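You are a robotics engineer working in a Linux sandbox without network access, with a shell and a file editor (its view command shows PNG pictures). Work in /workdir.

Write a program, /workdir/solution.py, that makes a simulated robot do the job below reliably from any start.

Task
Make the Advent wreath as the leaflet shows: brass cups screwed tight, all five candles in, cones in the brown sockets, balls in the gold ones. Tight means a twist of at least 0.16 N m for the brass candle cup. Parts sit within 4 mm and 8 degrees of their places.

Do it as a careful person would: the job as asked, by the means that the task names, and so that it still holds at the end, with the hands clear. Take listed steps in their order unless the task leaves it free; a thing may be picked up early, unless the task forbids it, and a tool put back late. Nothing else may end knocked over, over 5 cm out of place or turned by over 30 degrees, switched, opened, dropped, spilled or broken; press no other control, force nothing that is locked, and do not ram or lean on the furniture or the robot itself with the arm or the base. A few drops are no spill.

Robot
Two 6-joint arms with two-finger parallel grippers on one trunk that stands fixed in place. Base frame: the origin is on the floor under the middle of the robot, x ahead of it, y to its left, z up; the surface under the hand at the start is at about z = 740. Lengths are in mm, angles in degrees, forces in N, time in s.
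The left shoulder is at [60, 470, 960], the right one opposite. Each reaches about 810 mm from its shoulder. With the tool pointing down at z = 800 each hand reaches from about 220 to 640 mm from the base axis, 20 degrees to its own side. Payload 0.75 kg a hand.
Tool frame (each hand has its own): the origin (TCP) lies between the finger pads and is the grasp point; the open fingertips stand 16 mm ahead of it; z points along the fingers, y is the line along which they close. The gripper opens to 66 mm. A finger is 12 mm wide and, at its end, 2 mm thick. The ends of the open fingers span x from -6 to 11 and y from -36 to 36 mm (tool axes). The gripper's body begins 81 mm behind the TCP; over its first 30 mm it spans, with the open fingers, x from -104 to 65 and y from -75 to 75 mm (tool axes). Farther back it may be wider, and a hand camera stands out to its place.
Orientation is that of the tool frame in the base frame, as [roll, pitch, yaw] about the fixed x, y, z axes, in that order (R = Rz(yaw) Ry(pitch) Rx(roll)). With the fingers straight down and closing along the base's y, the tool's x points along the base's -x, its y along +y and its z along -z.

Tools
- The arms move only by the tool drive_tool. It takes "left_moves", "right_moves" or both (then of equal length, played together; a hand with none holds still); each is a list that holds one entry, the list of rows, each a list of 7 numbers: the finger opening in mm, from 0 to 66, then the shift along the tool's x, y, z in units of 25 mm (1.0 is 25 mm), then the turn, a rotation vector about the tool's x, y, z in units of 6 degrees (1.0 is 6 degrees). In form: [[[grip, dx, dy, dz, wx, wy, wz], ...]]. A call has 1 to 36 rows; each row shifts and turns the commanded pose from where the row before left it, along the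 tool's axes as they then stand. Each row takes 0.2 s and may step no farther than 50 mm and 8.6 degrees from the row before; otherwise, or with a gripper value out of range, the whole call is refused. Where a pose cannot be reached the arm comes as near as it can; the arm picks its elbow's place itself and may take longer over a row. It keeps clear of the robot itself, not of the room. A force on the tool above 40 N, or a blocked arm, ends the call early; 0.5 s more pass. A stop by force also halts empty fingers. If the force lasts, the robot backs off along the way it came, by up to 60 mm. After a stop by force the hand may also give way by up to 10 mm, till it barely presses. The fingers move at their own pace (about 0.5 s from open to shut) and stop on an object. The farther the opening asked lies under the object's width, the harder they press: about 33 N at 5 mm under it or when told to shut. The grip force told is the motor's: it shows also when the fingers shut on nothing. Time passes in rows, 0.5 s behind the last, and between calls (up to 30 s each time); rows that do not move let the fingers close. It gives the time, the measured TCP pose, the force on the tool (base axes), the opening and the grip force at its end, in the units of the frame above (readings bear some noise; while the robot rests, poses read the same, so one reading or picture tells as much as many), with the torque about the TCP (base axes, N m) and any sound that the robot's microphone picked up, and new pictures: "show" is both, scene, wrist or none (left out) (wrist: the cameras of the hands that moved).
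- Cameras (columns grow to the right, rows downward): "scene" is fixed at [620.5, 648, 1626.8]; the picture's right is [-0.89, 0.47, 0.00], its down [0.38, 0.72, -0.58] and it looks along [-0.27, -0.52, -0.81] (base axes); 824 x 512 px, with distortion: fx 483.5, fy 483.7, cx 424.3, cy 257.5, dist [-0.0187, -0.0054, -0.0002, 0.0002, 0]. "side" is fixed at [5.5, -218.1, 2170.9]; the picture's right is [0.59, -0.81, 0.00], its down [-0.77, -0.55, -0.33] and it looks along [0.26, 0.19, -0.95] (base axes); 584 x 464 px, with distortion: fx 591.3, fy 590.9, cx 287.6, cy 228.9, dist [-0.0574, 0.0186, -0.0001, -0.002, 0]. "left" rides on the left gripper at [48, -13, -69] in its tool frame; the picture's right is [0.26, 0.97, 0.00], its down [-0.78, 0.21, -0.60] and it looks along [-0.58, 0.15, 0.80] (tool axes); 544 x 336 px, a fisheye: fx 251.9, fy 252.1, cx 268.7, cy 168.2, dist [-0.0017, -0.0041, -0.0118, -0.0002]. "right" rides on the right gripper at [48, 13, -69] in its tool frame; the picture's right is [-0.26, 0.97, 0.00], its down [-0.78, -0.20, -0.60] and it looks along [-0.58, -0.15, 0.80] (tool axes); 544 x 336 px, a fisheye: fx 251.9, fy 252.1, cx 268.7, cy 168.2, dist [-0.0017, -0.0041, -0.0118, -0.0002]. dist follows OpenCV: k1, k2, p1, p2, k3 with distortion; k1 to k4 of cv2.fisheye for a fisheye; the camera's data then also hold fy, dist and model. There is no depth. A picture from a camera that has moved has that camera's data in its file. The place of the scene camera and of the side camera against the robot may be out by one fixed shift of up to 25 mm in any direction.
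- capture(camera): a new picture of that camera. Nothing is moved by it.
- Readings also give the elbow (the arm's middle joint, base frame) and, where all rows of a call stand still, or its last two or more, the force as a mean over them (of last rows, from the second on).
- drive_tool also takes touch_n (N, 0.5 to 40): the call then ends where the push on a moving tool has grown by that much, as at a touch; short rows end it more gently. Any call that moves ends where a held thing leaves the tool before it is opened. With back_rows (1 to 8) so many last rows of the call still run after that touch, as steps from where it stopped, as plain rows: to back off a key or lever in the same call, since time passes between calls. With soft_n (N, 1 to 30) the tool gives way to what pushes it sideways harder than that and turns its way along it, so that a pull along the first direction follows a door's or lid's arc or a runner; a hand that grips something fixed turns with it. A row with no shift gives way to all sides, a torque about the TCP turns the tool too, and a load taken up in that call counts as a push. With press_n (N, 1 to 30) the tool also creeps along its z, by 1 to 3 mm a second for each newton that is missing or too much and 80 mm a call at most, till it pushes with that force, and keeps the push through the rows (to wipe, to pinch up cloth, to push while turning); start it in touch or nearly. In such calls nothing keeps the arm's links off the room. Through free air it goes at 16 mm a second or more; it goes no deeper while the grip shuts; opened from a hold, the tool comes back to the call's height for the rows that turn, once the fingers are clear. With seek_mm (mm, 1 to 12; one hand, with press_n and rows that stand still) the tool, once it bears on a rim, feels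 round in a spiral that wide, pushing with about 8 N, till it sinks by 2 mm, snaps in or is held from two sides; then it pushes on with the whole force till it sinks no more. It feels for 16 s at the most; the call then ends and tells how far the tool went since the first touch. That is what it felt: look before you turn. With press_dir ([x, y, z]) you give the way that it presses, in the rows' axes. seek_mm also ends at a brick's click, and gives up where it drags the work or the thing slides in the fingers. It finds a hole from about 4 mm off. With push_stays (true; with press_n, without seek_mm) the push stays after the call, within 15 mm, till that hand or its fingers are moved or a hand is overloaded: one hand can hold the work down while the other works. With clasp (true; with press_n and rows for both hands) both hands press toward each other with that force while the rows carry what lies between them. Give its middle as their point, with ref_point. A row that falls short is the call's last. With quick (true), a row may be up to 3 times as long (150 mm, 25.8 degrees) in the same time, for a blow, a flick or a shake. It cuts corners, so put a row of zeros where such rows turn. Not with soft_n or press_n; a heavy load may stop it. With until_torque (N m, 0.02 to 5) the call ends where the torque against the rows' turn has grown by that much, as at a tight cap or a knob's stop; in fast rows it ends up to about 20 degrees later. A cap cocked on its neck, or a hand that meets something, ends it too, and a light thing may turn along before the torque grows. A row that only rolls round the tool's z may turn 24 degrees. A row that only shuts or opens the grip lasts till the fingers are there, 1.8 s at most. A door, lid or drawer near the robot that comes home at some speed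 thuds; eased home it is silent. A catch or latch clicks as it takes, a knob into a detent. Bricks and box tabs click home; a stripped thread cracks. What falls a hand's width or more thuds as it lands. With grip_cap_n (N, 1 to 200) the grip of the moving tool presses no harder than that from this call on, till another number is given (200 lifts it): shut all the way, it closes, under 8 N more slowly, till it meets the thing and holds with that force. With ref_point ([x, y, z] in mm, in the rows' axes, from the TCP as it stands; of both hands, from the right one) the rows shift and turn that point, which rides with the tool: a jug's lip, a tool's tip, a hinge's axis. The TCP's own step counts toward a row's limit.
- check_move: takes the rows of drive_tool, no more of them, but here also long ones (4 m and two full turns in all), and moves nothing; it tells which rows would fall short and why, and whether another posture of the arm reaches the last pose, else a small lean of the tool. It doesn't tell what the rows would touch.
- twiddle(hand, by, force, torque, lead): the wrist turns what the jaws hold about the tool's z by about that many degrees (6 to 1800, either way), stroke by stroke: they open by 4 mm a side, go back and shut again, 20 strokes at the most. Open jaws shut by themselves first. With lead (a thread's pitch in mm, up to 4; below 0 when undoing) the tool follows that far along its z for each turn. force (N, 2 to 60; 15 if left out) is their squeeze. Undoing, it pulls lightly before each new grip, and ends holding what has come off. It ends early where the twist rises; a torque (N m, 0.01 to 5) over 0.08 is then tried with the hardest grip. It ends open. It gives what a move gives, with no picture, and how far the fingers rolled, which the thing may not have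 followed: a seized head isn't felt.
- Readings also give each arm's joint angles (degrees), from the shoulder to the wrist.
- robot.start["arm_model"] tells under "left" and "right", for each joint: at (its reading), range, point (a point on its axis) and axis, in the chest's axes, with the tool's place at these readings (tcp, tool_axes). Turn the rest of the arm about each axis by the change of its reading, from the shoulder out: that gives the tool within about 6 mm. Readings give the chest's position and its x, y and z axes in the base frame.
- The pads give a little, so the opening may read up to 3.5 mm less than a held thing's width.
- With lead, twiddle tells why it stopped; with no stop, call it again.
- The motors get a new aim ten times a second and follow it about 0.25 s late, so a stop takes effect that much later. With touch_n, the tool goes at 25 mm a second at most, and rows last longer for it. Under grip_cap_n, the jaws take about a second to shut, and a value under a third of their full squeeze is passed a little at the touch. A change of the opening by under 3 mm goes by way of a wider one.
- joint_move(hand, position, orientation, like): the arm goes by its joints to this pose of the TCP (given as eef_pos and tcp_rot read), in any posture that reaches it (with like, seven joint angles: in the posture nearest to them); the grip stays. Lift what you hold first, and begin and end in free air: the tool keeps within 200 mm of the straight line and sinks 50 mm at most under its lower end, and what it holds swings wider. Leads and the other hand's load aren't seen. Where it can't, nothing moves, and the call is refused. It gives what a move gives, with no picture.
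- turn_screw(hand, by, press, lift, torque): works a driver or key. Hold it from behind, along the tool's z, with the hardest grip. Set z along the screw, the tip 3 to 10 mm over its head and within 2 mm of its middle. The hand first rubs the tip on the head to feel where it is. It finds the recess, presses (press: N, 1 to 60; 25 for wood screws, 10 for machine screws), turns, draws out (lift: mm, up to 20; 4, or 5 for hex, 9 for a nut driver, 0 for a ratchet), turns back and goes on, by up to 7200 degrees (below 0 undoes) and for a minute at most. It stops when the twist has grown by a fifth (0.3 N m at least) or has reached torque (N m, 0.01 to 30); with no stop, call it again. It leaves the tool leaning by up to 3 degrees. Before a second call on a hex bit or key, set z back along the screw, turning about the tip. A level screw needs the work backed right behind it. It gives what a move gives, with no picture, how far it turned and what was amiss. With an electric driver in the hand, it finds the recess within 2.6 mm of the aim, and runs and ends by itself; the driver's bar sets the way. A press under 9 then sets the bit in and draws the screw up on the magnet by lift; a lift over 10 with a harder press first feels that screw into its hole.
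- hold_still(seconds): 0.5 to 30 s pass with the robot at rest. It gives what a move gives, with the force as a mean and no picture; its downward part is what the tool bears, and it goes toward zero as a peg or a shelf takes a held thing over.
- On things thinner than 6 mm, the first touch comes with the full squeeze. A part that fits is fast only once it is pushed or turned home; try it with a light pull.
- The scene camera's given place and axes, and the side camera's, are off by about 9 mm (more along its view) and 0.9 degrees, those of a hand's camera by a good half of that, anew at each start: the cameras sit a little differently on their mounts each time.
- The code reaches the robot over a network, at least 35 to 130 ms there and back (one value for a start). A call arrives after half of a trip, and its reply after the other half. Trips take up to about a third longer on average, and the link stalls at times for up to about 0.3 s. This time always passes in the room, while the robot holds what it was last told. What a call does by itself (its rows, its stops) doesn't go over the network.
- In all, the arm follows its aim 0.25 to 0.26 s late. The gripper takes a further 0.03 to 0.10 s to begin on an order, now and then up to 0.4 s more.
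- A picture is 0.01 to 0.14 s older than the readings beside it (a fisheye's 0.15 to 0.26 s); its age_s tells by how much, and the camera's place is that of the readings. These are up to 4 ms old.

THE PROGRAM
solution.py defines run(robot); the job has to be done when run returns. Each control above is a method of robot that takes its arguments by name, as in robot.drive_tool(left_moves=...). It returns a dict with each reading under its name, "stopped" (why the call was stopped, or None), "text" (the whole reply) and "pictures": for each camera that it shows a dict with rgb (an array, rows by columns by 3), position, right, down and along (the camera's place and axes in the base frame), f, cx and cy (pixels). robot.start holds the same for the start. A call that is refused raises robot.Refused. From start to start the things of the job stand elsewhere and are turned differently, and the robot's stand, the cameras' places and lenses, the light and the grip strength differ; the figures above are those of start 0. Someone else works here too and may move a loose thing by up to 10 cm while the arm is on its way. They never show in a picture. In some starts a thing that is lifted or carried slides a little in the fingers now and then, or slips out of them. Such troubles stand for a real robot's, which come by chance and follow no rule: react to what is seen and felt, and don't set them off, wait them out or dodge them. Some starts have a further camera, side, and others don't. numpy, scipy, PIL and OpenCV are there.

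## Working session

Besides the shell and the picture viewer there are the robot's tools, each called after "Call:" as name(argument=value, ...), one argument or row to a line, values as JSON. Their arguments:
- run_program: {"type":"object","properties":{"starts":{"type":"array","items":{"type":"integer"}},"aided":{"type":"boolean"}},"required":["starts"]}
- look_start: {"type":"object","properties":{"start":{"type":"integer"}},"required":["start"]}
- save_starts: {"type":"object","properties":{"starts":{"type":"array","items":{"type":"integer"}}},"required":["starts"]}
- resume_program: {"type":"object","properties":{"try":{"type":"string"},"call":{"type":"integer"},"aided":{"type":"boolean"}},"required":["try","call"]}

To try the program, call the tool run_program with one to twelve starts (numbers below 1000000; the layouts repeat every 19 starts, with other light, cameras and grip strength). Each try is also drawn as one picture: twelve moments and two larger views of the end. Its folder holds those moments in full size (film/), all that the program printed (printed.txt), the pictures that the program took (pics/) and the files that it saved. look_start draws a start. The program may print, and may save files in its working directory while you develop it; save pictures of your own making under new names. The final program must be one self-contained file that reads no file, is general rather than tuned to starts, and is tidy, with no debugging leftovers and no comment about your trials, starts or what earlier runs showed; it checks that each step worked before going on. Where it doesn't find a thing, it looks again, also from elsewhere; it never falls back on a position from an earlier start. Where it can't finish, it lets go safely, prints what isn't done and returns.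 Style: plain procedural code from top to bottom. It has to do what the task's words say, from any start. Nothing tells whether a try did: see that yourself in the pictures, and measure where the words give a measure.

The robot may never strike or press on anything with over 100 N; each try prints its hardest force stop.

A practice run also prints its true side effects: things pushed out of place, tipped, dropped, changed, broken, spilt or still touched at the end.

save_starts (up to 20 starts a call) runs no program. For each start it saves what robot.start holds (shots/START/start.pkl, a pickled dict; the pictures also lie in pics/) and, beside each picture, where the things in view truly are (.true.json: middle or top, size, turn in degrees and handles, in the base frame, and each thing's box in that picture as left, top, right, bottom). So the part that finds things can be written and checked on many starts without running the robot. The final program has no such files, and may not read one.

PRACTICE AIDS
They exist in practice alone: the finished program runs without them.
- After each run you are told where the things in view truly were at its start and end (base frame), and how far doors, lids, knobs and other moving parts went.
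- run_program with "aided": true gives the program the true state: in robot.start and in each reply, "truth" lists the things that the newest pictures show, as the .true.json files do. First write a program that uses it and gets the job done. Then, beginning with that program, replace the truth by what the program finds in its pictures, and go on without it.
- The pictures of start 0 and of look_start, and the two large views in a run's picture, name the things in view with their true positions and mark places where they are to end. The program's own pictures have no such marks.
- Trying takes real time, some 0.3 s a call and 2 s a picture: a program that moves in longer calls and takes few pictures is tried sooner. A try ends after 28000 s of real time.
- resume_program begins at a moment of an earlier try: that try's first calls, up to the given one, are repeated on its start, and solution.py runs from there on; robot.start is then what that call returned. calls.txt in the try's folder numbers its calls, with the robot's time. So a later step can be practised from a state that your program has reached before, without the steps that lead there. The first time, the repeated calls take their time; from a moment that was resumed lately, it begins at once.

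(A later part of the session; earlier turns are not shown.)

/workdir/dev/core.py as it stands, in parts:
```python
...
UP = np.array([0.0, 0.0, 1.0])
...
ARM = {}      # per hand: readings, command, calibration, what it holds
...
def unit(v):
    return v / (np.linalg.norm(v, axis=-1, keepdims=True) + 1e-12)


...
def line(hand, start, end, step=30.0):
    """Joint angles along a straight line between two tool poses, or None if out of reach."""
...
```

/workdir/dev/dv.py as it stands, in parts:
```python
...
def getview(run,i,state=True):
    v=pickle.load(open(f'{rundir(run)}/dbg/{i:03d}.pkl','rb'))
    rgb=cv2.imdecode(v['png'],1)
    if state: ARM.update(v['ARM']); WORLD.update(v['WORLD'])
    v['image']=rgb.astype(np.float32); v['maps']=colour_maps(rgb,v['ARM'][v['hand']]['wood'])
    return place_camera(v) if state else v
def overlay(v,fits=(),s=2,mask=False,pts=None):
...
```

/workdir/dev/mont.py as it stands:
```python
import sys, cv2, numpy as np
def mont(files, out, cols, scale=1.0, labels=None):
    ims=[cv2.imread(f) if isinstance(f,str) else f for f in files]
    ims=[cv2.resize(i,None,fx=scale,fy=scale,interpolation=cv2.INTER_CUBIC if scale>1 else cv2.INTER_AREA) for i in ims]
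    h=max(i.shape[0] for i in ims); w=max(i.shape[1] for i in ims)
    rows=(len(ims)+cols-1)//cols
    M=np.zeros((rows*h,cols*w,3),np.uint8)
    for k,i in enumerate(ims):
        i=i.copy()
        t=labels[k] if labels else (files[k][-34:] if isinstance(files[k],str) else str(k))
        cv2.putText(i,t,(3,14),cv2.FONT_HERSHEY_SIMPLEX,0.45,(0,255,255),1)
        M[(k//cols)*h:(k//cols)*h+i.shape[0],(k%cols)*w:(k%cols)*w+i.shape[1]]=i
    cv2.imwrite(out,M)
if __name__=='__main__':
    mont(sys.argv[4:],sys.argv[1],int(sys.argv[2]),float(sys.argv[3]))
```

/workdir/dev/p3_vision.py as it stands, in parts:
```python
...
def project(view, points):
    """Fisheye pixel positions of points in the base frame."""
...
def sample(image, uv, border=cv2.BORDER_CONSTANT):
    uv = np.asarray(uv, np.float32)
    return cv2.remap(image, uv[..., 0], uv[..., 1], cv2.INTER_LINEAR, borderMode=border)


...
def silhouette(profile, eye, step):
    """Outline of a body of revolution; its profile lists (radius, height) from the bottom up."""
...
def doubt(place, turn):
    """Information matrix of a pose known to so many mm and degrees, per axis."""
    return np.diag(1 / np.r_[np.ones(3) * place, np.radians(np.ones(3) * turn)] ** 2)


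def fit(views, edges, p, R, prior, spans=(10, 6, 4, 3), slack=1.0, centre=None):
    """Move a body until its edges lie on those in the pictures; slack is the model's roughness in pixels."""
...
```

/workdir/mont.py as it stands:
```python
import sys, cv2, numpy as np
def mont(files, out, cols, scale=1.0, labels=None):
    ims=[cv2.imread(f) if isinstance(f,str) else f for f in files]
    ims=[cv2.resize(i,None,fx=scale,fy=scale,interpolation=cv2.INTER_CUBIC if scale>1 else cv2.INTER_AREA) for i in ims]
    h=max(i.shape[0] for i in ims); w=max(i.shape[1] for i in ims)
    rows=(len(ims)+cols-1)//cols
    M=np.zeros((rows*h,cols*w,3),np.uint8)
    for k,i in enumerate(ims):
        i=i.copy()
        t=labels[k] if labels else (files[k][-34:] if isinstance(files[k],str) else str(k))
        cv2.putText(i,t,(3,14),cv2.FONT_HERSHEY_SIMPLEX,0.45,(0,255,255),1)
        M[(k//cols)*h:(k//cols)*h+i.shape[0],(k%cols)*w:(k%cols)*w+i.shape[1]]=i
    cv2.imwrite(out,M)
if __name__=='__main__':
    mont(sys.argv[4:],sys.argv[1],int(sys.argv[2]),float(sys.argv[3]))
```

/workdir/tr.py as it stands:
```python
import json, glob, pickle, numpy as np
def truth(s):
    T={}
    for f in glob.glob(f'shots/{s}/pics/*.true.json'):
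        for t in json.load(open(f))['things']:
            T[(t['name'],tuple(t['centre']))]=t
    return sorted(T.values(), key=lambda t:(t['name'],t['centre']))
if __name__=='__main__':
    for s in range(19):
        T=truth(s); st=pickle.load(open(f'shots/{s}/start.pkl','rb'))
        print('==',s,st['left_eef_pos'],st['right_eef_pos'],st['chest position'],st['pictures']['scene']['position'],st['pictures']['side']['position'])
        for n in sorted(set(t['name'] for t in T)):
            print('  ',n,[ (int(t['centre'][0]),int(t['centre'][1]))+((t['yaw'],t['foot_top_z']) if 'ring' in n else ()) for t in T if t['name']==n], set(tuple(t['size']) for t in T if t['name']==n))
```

View /workdir/v/m1.png

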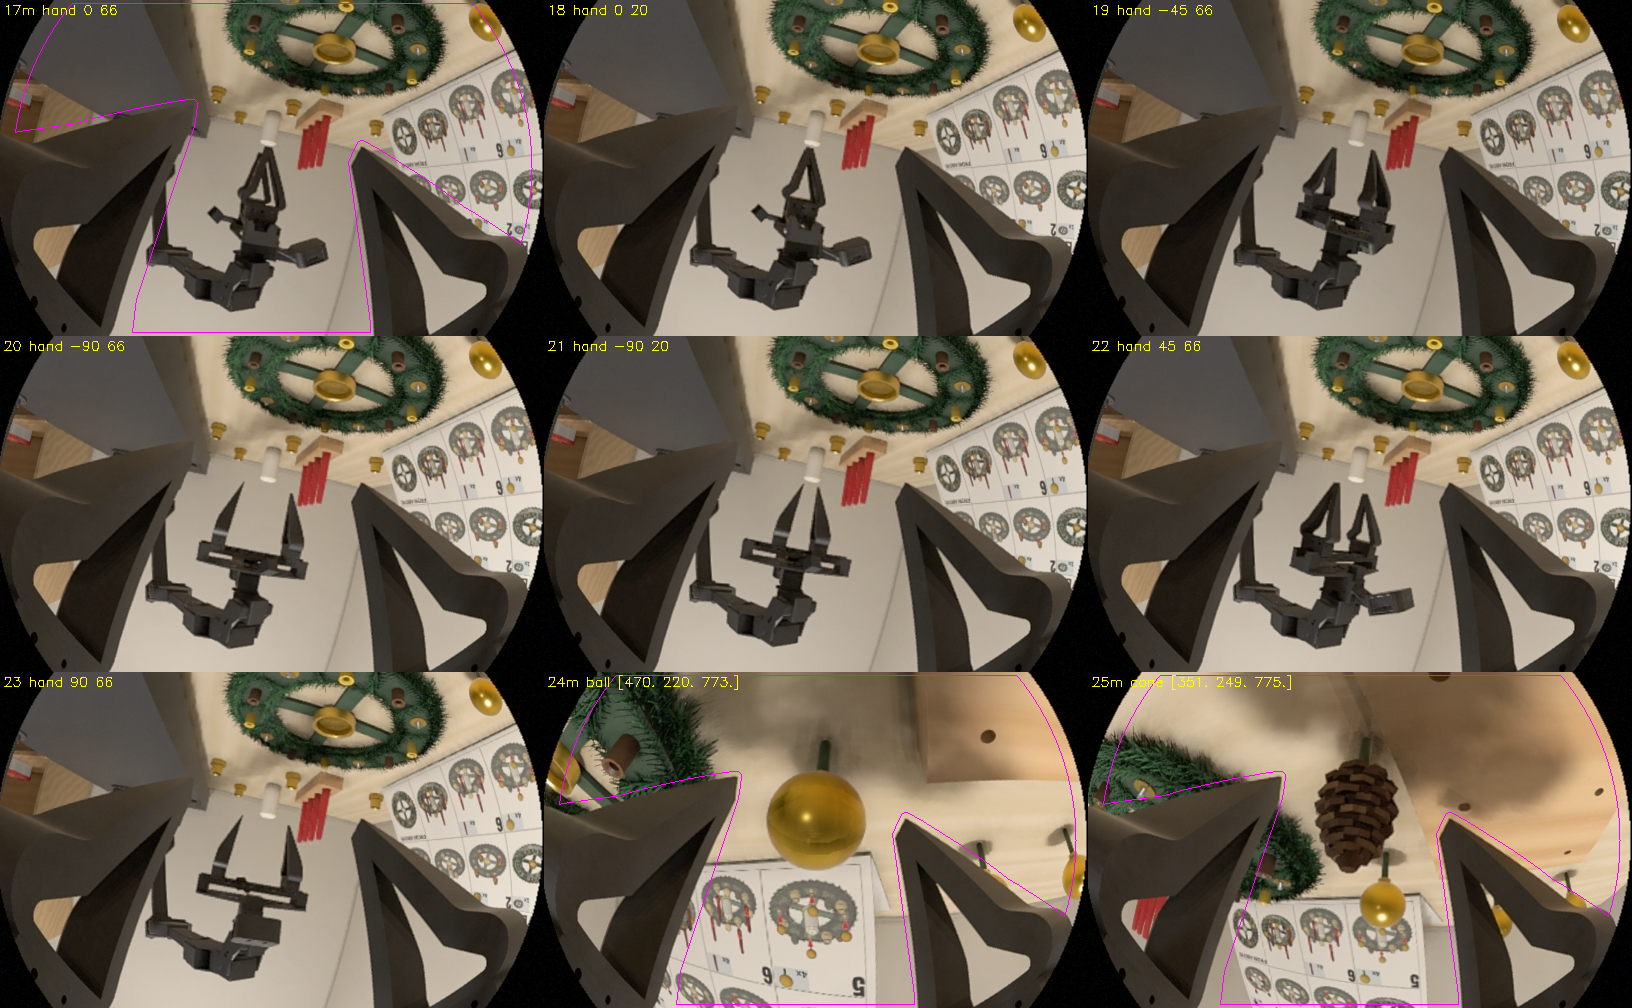

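```bash
cd /workdir/dev; python3 dv.py 005 2 1.5 26m 27m 28m 29
```

```text
(no output)
```

View /workdir/v/m1.png

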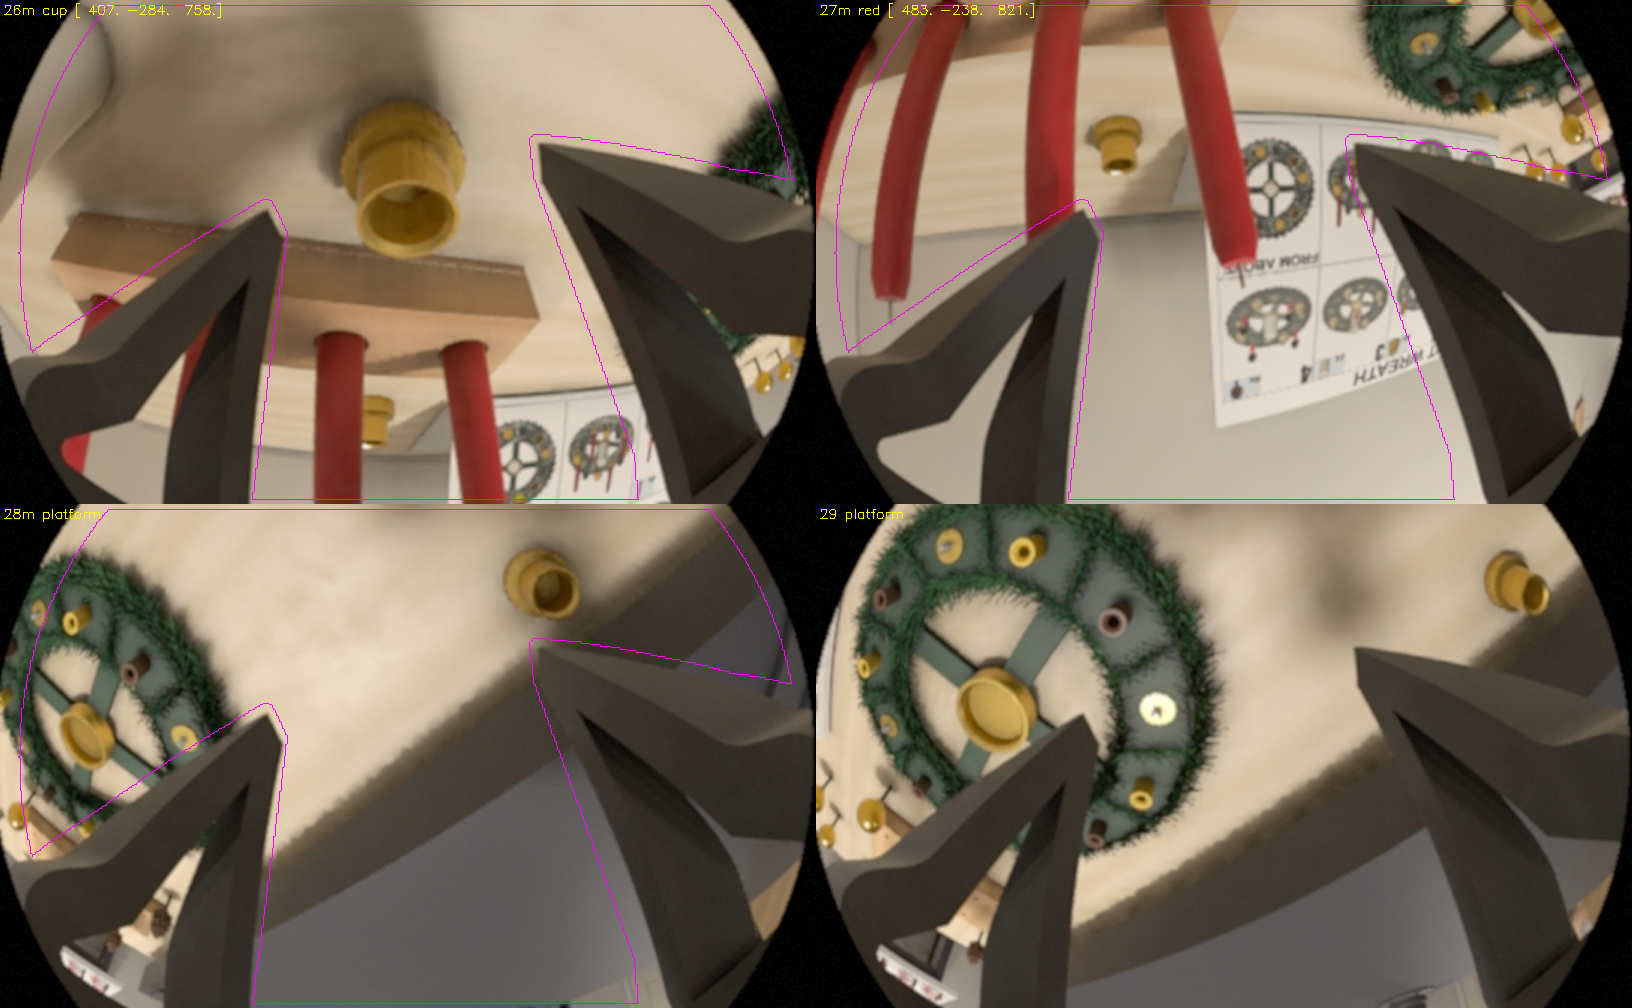

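```bash
cd /workdir/dev; cat > m1.py <<'EOF'
from dv import *
def ray(v,u):
    x=np.array([(u[0]-v['cx'])/v['f'],(u[1]-v['cy'])/v['fy']]); r=np.linalg.norm(x); a=r
    d=v['dist']
    for _ in range(20):
        a2=a*a; a=r/(1+a2*(d[0]+a2*(d[1]+a2*(d[2]+a2*d[3]))))
    return v['R']@np.r_[x/r*np.sin(a),np.cos(a)]
def atz(v,u,z):
    d=ray(v,u); return v['c']+d*(z-v['c'][2])/d[2]
if __name__=='__main__':
    a=getview('005',28); b=getview('005',29)
    for name,ua,ub in (('shadow',[(300,838),(500,660),(700,520)],[(1100,925),(1250,815),(1380,735)]),('top',[(300,910),(500,775),(560,735)],[(1100,975),(1250,895),(1420,828)])):
        for z in (740,760,780,800,820,840):
            print(name,z,[atz(a,(u[0]/1.5,(u[1]-504)/1.5),z)[:2].round() for u in ua],[atz(b,((u[0]-816)/1.5,(u[1]-504)/1.5),z)[:2].round() for u in ub])
EOF
python3 m1.py; python3 - <<'EOF'
import cv2
a=cv2.imread('/workdir/shots/0/pics/000_scene.png'); 
import glob; print(glob.glob('/workdir/shots/0/pics/*'))
cv2.imwrite('/workdir/v/m1.png',cv2.resize(a,None,fx=2,fy=2,interpolation=cv2.INTER_CUBIC))
EOF
```

```text
shadow 740 [array([172., -32.]), array([ 185., -263.]), array([ 176., -448.])] [array([158., 236.]), array([181., -41.]), array([ 173., -165.])]
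shadow 760 [array([183., -54.]), array([ 195., -265.]), array([ 187., -433.])] [array([176., 199.]), array([198., -54.]), array([ 190., -167.])]
shadow 780 [array([194., -77.]), array([ 204., -267.]), array([ 197., -418.])] [array([195., 161.]), array([214., -67.]), array([ 207., -169.])]
shadow 800 [array([ 205., -100.]), array([ 214., -269.]), array([ 208., -403.])] [array([213., 123.]), array([230., -80.]), array([ 224., -170.])]
shadow 820 [array([ 216., -123.]), array([ 224., -270.]), array([ 218., -388.])] [array([231.,  85.]), array([246., -93.]), array([ 241., -172.])]
shadow 840 [array([ 226., -146.]), array([ 233., -272.]), array([ 228., -373.])] [array([250.,  47.]), array([ 263., -105.]), array([ 258., -173.])]
top 740 [array([95., 84.]), array([ 108., -207.]), array([ 106., -263.])] [array([ 49., 422.]), array([87., 42.]), array([  43., -144.])]
top 760 [array([113.,  51.]), array([ 125., -214.]), array([ 123., -265.])] [array([ 77., 367.]), array([112.,  21.]), array([  72., -148.])]
top 780 [array([131.,  18.]), array([ 141., -221.]), array([ 140., -266.])] [array([106., 313.]), array([137.,   1.]), array([ 100., -151.])]
top 800 [array([148., -15.]), array([ 158., -227.]), array([ 157., -268.])] [array([134., 258.]), array([161., -19.]), array([ 129., -155.])]
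top 820 [array([166., -49.]), array([ 175., -234.]), array([ 173., -270.])] [array([162., 203.]), array([186., -39.]), array([ 158., -158.])]
top 840 [array([184., -82.]), array([ 191., -241.]), array([ 190., -272.])] [array([190., 149.]), array([211., -60.]), array([ 187., -162.])]
['/workdir/shots/0/pics/000_scene.png', '/workdir/shots/0/pics/000_left.json', '/workdir/shots/0/pics/000_left.png', '/workdir/shots/0/pics/000_side.true.json', '/workdir/shots/0/pics/000_scene.json', '/workdir/shots/0/pics/000_scene.true.json', '/workdir/shots/0/pics/000_right.true.json', '/workdir/shots/0/pics/000_right.png', '/workdir/shots/0/pics/000_left.true.json', '/workdir/shots/0/pics/000_side.json', '/workdir/shots/0/pics/000_right.json', '/workdir/shots/0/pics/000_side.png']
```

View /workdir/v/m1.png

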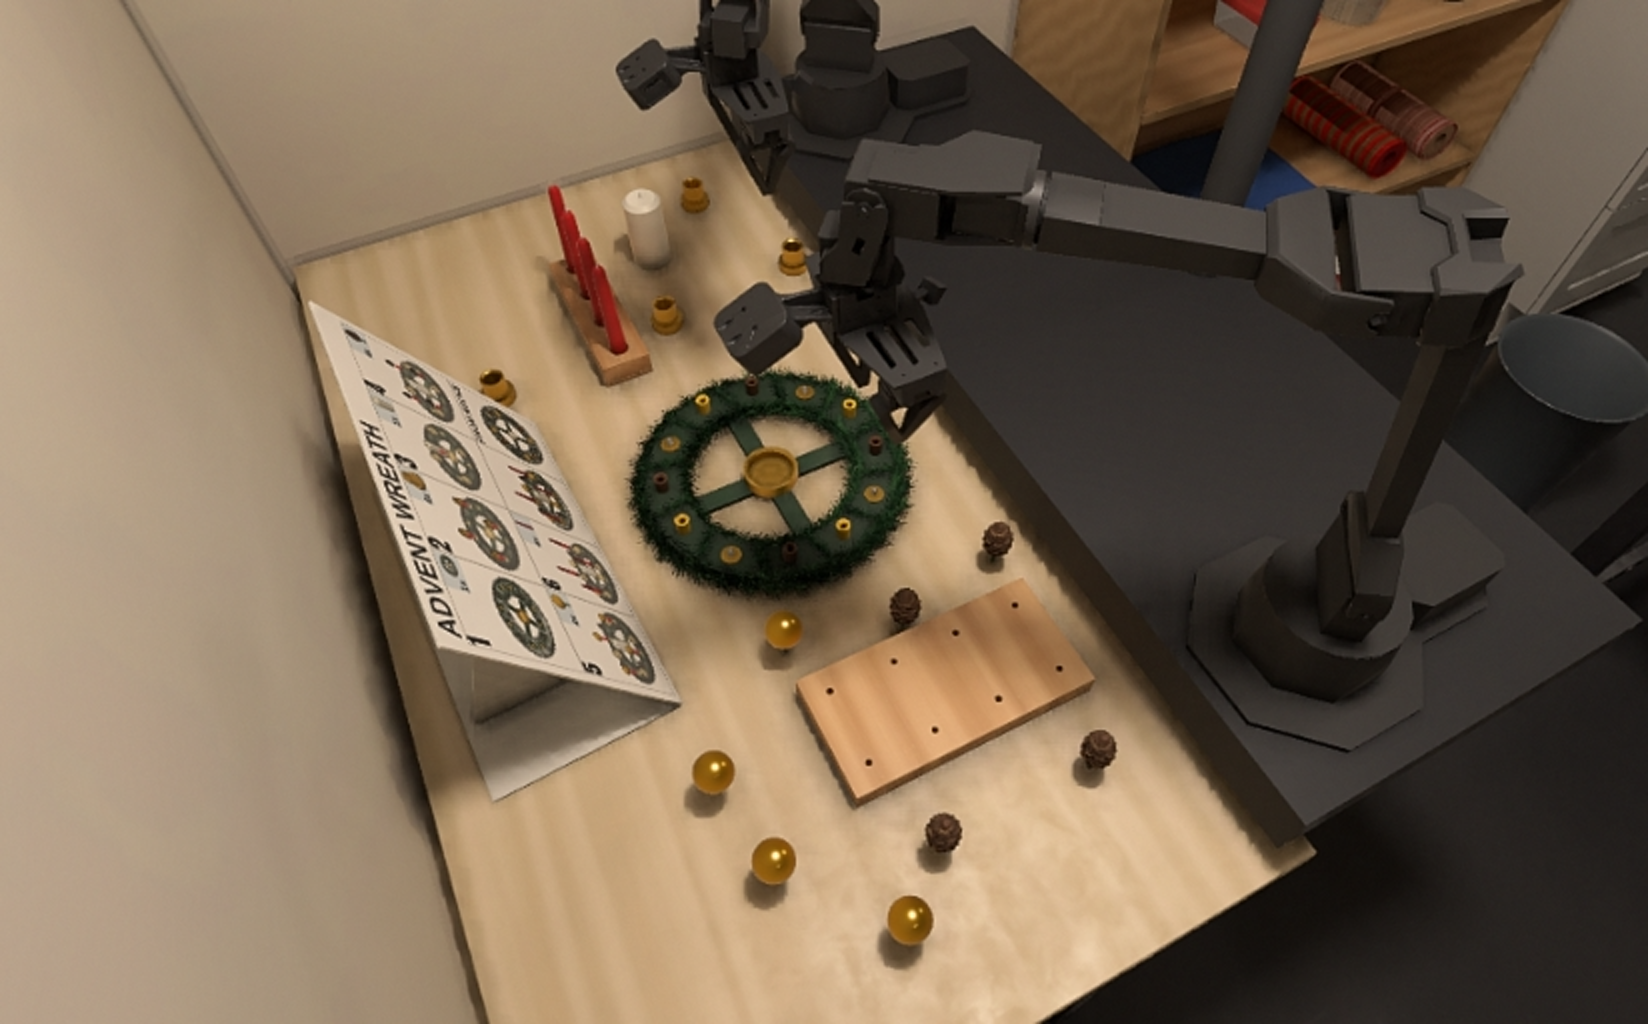

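```bash
cd /workdir/dev; cat mont.py; cat > m2.py <<'EOF'
from dv import *
from m1 import ray,atz
PROF={'cup':[(0,0),(20,0),(20,11),(14,11),(14,36),(0,36)],
 'ball':[(0,0),(2.75,0),(2.75,29.2)]+[(19*np.sin(a),48-19*np.cos(a)) for a in np.radians(np.arange(15,181,15))],
 'cone':[(0,0),(2.75,0),(2.75,26),(8,28),(15,35),(17,44),(15,54),(10,63),(4,70),(0,70)],
 'red':[(0,0),(10.5,0),(10.5,143),(7,150),(0,150)]}
ims=[]
for i,name,p,mat in ((26,'cup',[407,-284,740],'gold'),(24,'ball',[470,220,740],'gold'),(25,'cone',[351,249,740],'cone'),(27,'red',[483,-238,746],'red')):
    v=getview('005',i)
    e=lambda eye:[(*silhouette(PROF[name],eye,1.5),mat,0)]
    f=fit([v],e,np.array(p,float),np.eye(3),doubt([6,6,.5],.3),(20,12,8,6,4))
    print(name,f['p'],f['share'])
    im=overlay(v,[f],4); c=f['uv'].mean(0)*4; x0=int(np.clip(c[0]-350,0,544*4-700)); y0=int(np.clip(c[1]-380,0,336*4-760))
    ims.append(im[y0:y0+760,x0:x0+700])
mont(ims,'/workdir/v/m1.png',2,1,['']*4)
EOF
python3 m2.py
```

```text
import sys, cv2, numpy as np
def mont(files, out, cols, scale=1.0, labels=None):
    ims=[cv2.imread(f) if isinstance(f,str) else f for f in files]
    ims=[cv2.resize(i,None,fx=scale,fy=scale,interpolation=cv2.INTER_CUBIC if scale>1 else cv2.INTER_AREA) for i in ims]
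    h=max(i.shape[0] for i in ims); w=max(i.shape[1] for i in ims)
    rows=(len(ims)+cols-1)//cols
    M=np.zeros((rows*h,cols*w,3),np.uint8)
    for k,i in enumerate(ims):
        i=i.copy()
        t=labels[k] if labels else (files[k][-34:] if isinstance(files[k],str) else str(k))
        cv2.putText(i,t,(3,14),cv2.FONT_HERSHEY_SIMPLEX,0.45,(0,255,255),1)
        M[(k//cols)*h:(k//cols)*h+i.shape[0],(k%cols)*w:(k%cols)*w+i.shape[1]]=i
    cv2.imwrite(out,M)
if __name__=='__main__':
    mont(sys.argv[4:],sys.argv[1],int(sys.argv[2]),float(sys.argv[3]))
cup [ 406.12 -284.28  740.25] 0.9391304347826087
ball [468.29 219.47 740.13] 0.9318181818181818
cone [353.84 249.02 740.03] 0.2
red [ 493.84 -233.83  746.  ] 0.48756218905472637
```

View /workdir/v/m1.png

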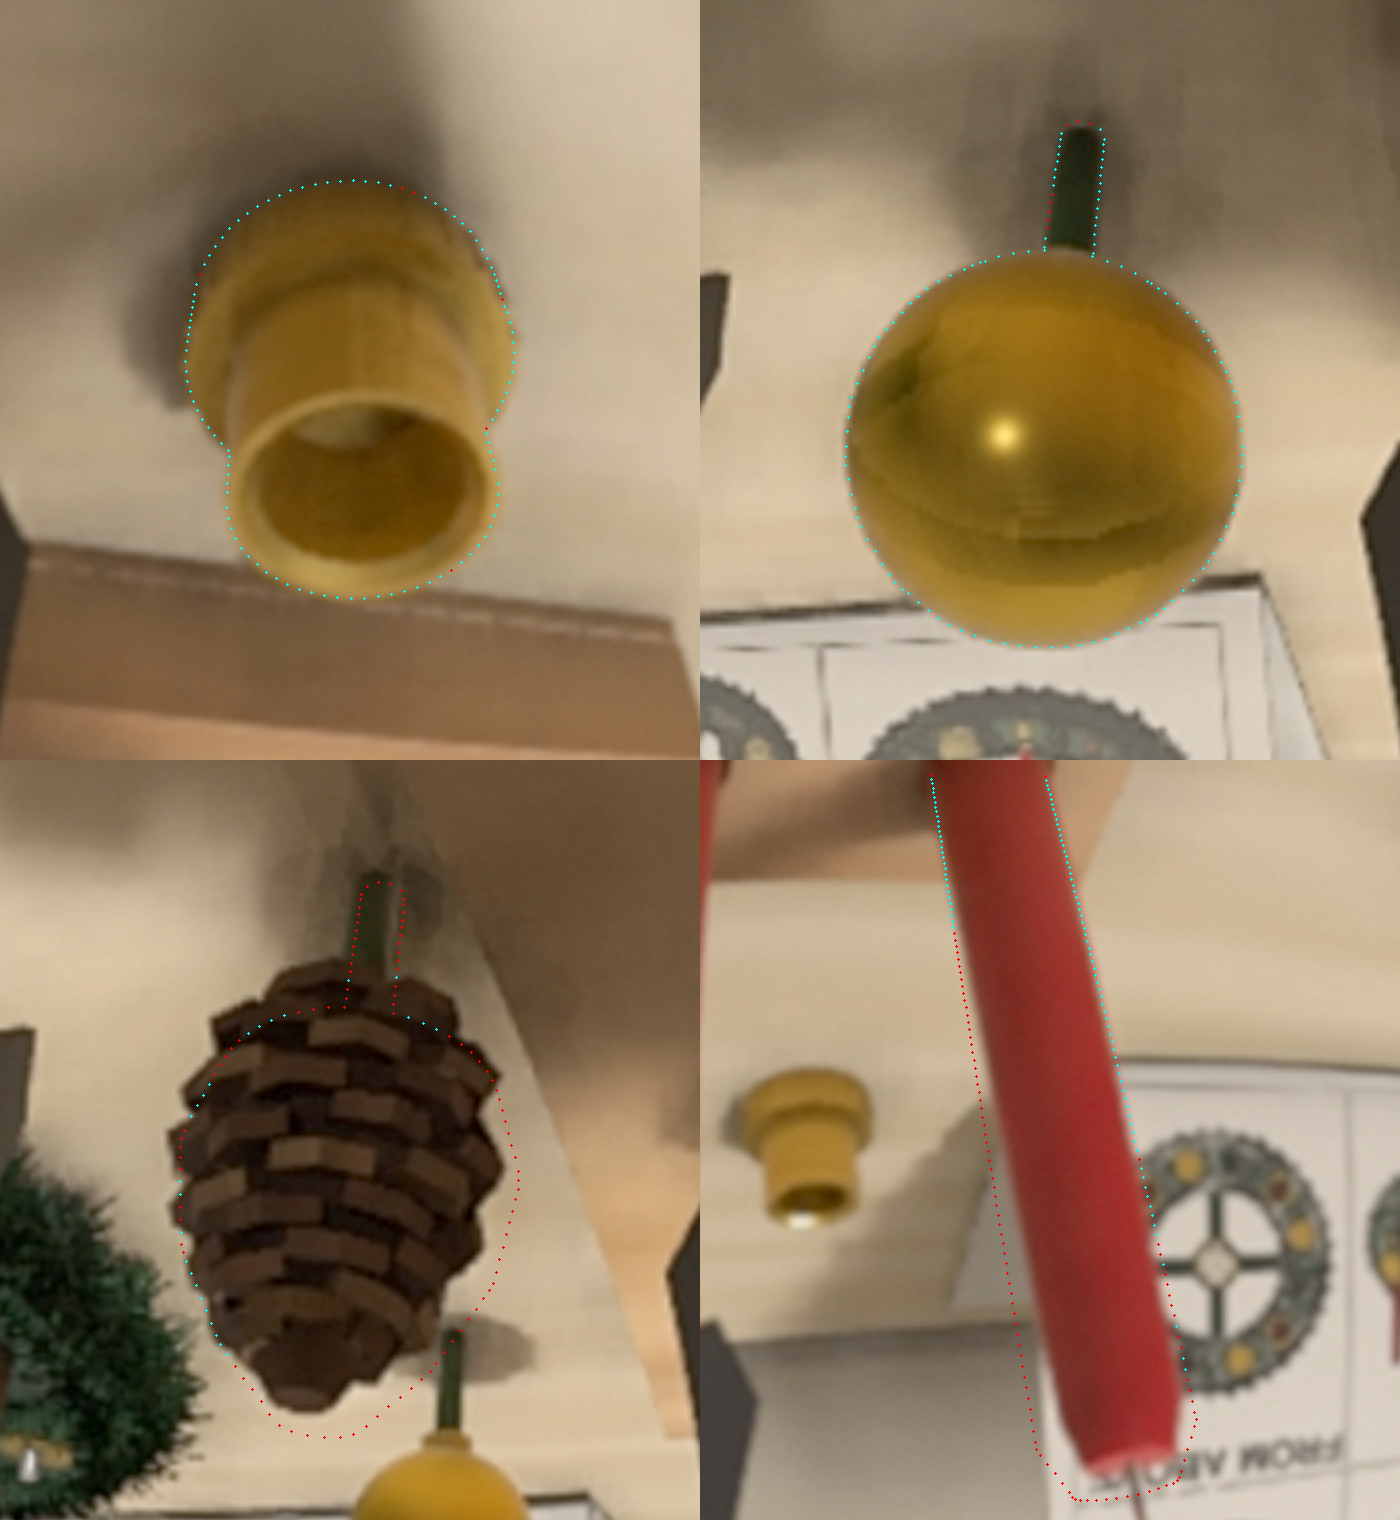

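```bash
cd /workdir/dev; cat > m3.py <<'EOF'
from dv import *
def unwrap(v,p,H,W=30,s=8):
    p=np.array(p,float); d=p-v['c']; d[2]=0; d=unit(d); a=np.cross(d,UP)
    r=np.arange(-W,W,1/s); z=np.arange(H,-10,-1/s)
    P=p+r[None,:,None]*a+z[:,None,None]*UP
    im=sample(v['image'],project(v,P)); im=np.ascontiguousarray((255*(im/255)**.7).astype(np.uint8)[:,:,::-1])
    for k in range(-W,W,5): cv2.line(im,(int((k+W)*s),0),(int((k+W)*s),im.shape[0]),(255,255,0) if k else (0,255,0),1)
    for k in range(0,H,10): cv2.line(im,(0,int((H-k)*s)),(im.shape[1],int((H-k)*s)),(255,255,0),1); cv2.putText(im,str(k),(0,int((H-k)*s)),0,.4,(0,255,255))
    print(v['c']-p)
    return im
if __name__=='__main__':
    ims=[unwrap(getview('005',25),[349.5,248.5,740],100,s=9),unwrap(getview('005',27),[482.5,-238,746],165,s=6),unwrap(getview('005',27),[480,-294,746],165,s=6)]
    mont(ims,'/workdir/v/m1.png',3,1,['']*4)
EOF
python3 m3.py; cd ..; python3 -c "
from tr import *
for t in truth(0): print(t)"
```

```text
[-69.34  38.11 101.71]
[-105.97  -43.92  173.26]
[-103.47   12.08  173.26]
{'name': 'brass candle cup', 'centre': [213.0, -312.0, 758.0], 'size': [40.0, 40.0, 36.0], 'yaw': 160.0, 'tilt': 0, 'foot_top_z': [740.0, 776.0]}
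{'name': 'brass candle cup', 'centre': [407.0, -284.0, 758.0], 'size': [40.0, 40.0, 36.0], 'yaw': 174.0, 'tilt': 0, 'foot_top_z': [740.0, 776.0], 'box': [10, 41, 38, 77]}
{'name': 'fir wreath ring', 'centre': [392.0, 12.0, 759.0], 'size': [316.0, 316.0, 38.0], 'yaw': -179.0, 'tilt': 0, 'foot_top_z': [740.0, 778.0], 'box': [39, -73, 251, 144]}
{'name': 'gold ball pick', 'centre': [470.0, 220.0, 773.0], 'size': [38.0, 38.0, 67.0], 'yaw': 137.0, 'tilt': 0, 'foot_top_z': [740.0, 807.0], 'box': [247, 112, 273, 139]}
{'name': 'gold ball pick', 'centre': [491.0, 511.0, 774.0], 'size': [38.0, 38.0, 67.0], 'yaw': 16.0, 'tilt': 2, 'foot_top_z': [739.0, 808.0], 'box': [403, 156, 423, 181]}
{'name': 'gold ball pick', 'centre': [571.0, 417.0, 774.0], 'size': [38.0, 38.0, 67.0], 'yaw': 174.0, 'tilt': 2, 'foot_top_z': [739.0, 808.0], 'box': [345, 181, 359, 208]}
{'name': 'gold ball pick', 'centre': [586.0, 323.0, 774.0], 'size': [38.0, 38.0, 67.0], 'yaw': 10.0, 'tilt': 1, 'foot_top_z': [739.0, 808.0], 'box': [294, 179, 315, 208]}
{'name': 'pine cone pick', 'centre': [226.0, 222.0, 775.0], 'size': [34.0, 34.0, 70.0], 'yaw': 143.0, 'tilt': 1, 'foot_top_z': [739.0, 811.0], 'box': [291, -57, 321, -31]}
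{'name': 'pine cone pick', 'centre': [267.0, 460.0, 775.0], 'size': [34.0, 34.0, 70.0], 'yaw': 140.0, 'tilt': 0, 'foot_top_z': [740.0, 810.0], 'box': [425, 30, 459, 61]}
{'name': 'pine cone pick', 'centre': [351.0, 249.0, 775.0], 'size': [34.0, 34.0, 70.0], 'yaw': -166.0, 'tilt': 1, 'foot_top_z': [740.0, 811.0], 'box': [289, 36, 315, 61]}
{'name': 'pine cone pick', 'centre': [430.0, 461.0, 775.0], 'size': [34.0, 34.0, 70.0], 'yaw': 76.0, 'tilt': 1, 'foot_top_z': [740.0, 811.0], 'box': [395, 122, 418, 147]}
{'name': 'red candle', 'centre': [483.0, -238.0, 821.0], 'size': [21.0, 21.0, 150.0], 'yaw': -89.0, 'tilt': 0, 'foot_top_z': [746.0, 896.0], 'box': [-5, 90, 37, 130]}
{'name': 'red candle', 'centre': [484.0, -294.0, 821.0], 'size': [21.0, 21.0, 150.0], 'yaw': -89.0, 'tilt': 0, 'foot_top_z': [746.0, 896.0], 'box': [-4, 90, 23, 118]}
{'name': 'red candle', 'centre': [485.0, -406.0, 821.0], 'size': [21.0, 21.0, 150.0], 'yaw': -89.0, 'tilt': 0, 'foot_top_z': [746.0, 896.0]}
{'name': 'red candle', 'centre': [485.0, -350.0, 821.0], 'size': [21.0, 21.0, 150.0], 'yaw': -89.0, 'tilt': 0, 'foot_top_z': [746.0, 896.0], 'box': [-2, 90, 11, 108]}
{'name': 'white pillar candle', 'centre': [379.0, -416.0, 790.0], 'size': [50.0, 50.0, 100.0], 'yaw': 177.0, 'tilt': 0, 'foot_top_z': [740.0, 840.0]}
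```

View /workdir/v/m1.png

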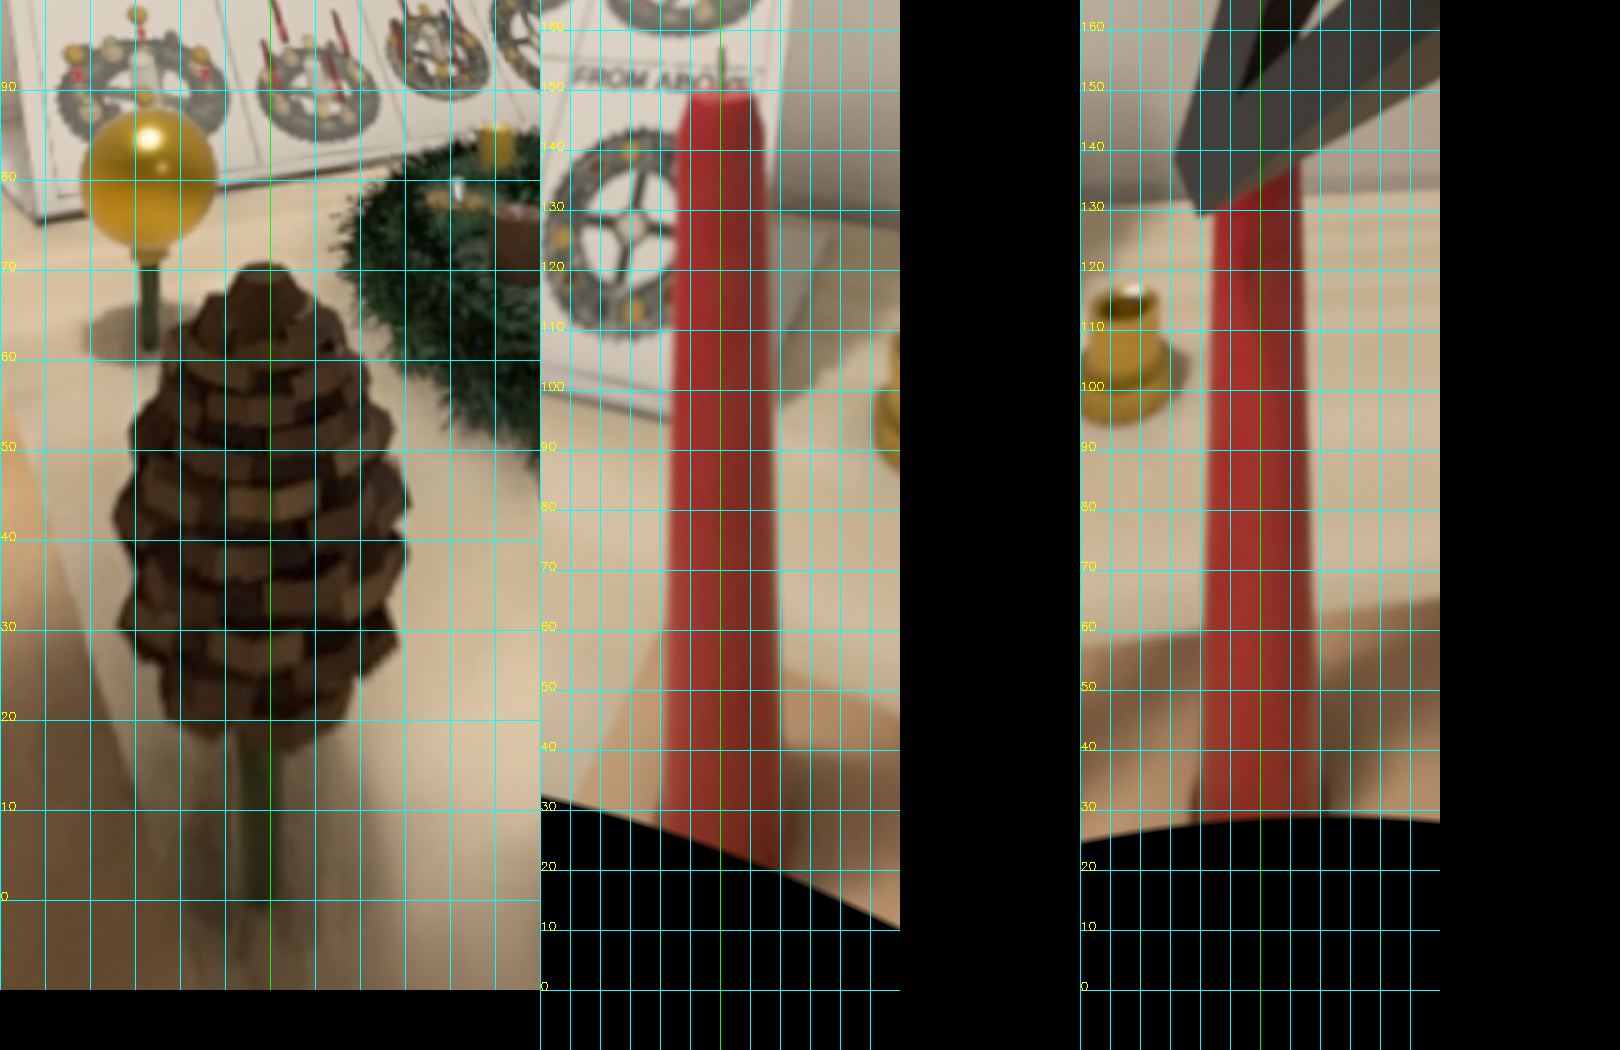

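```bash
cd /workdir/dev; cat > m4.py <<'EOF'
from dv import *
def grid(v,p,R,ax,lo,hi,zlo=-260,zhi=40,s=2.6):
    # unwrap on tool plane spanned by axis ax and z
    a=np.arange(lo,hi,1/s); z=np.arange(zlo,zhi,1/s)
    P=p+a[None,:,None]*R[:,ax]+z[:,None,None]*R[:,2]
    im=sample(v['image'],project(v,P)); im=np.ascontiguousarray((255*(im/255)**.55).astype(np.uint8)[:,:,::-1])
    for k in range(lo,hi,20): cv2.line(im,(int((k-lo)*s),0),(int((k-lo)*s),im.shape[0]),(255,255,0) if k else (0,255,0),1); cv2.putText(im,str(k),(int((k-lo)*s),30),0,.35,(0,0,255))
    for k in range(zlo,zhi,20): cv2.line(im,(0,int((k-zlo)*s)),(im.shape[1],int((k-zlo)*s)),(255,255,0),1); cv2.putText(im,str(k),(0,int((k-zlo)*s)),0,.4,(0,0,255))
    print((v['c']-p)@R)
    return im
ims=[]
for i,ax in ((17,0),(20,1),(21,1),(23,1)):
    v=getview('005',i); ims.append(grid(v,ARM['right']['p'],ARM['right']['R'],ax,-140,120))
mont(ims,'/workdir/v/m1.png',2,1,['']*4)
EOF
python3 m4.py
```

```text
[ 47.2  341.8  -37.46]
[340.36 -48.64 -32.74]
[342.63 -47.38 -38.51]
[-343.54   47.04  -43.29]
```

View /workdir/v/m1.png

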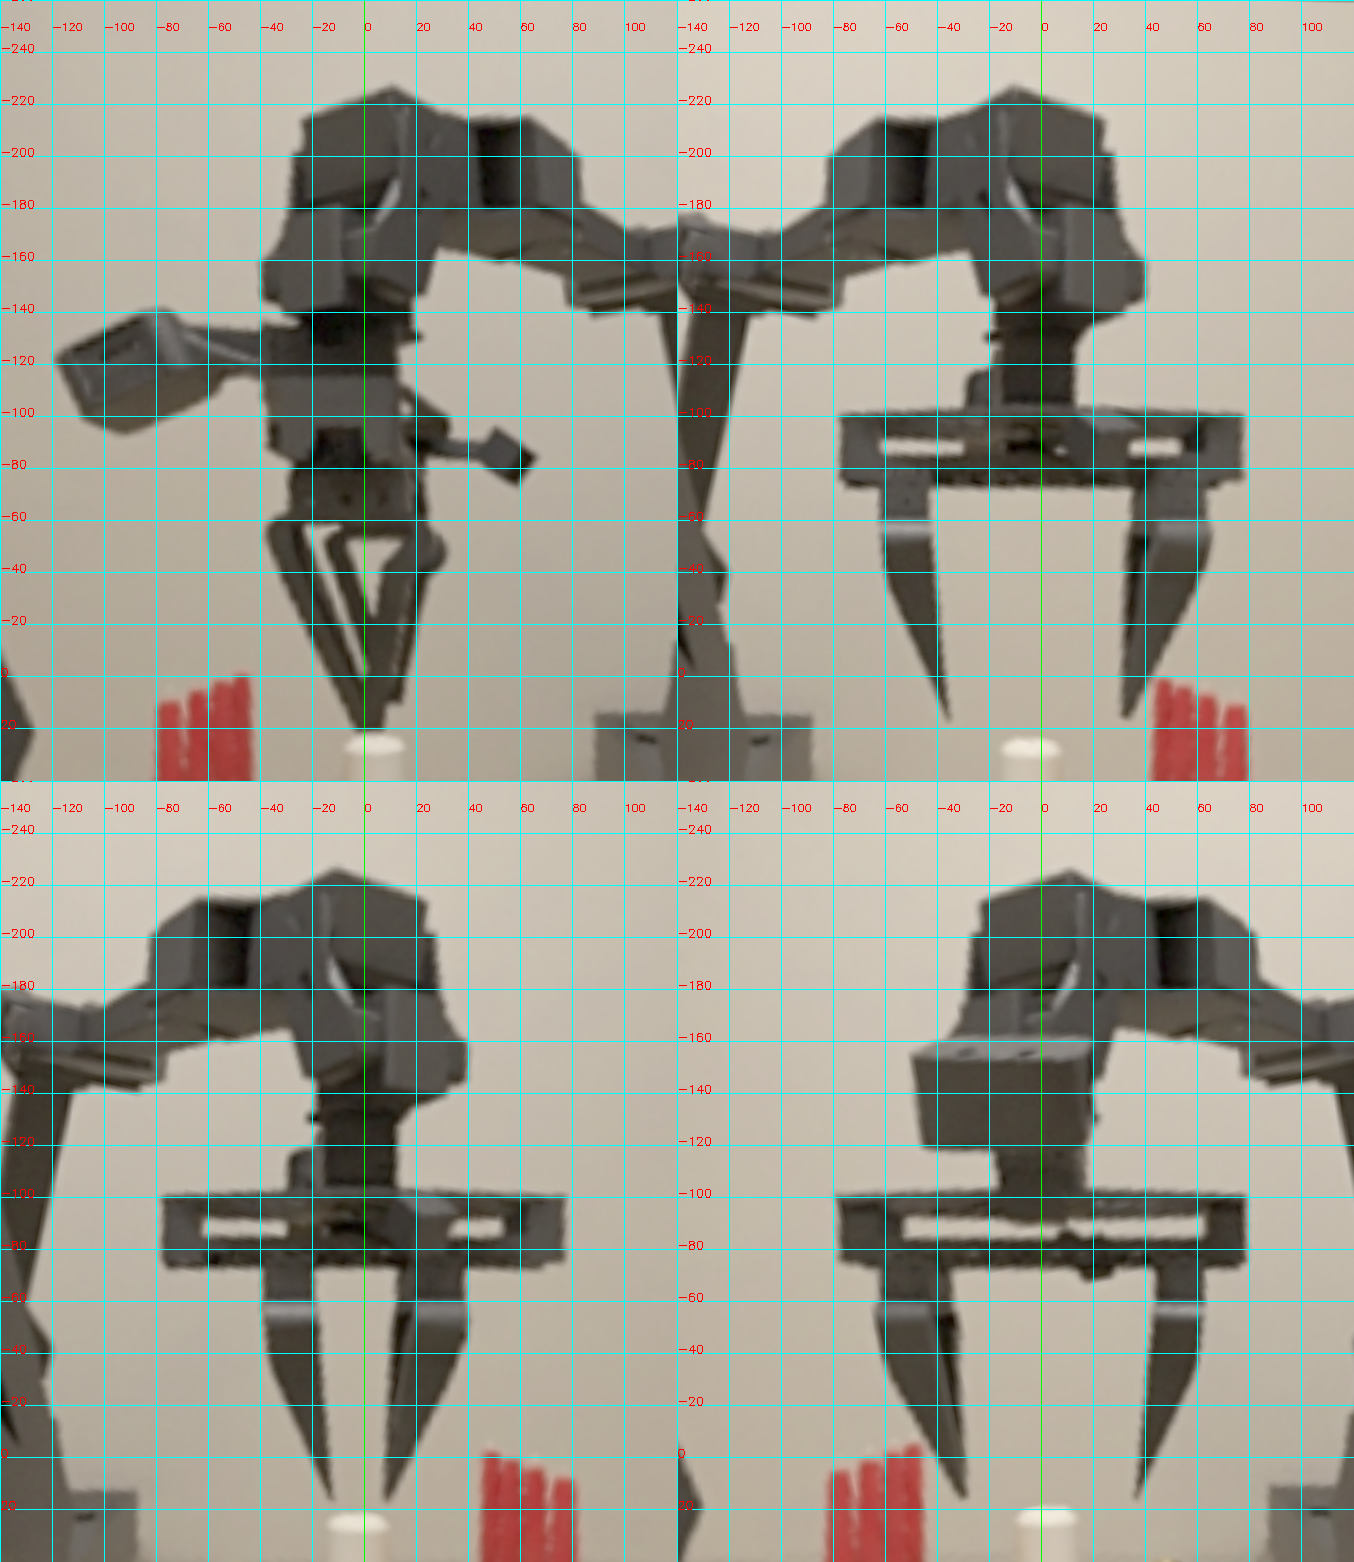

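```bash
cd /workdir/dev; python3 dv.py 005 3 1 1r 5r 6r 7r 9r 12r 13r 14r 11r
```

```text
(no output)
```

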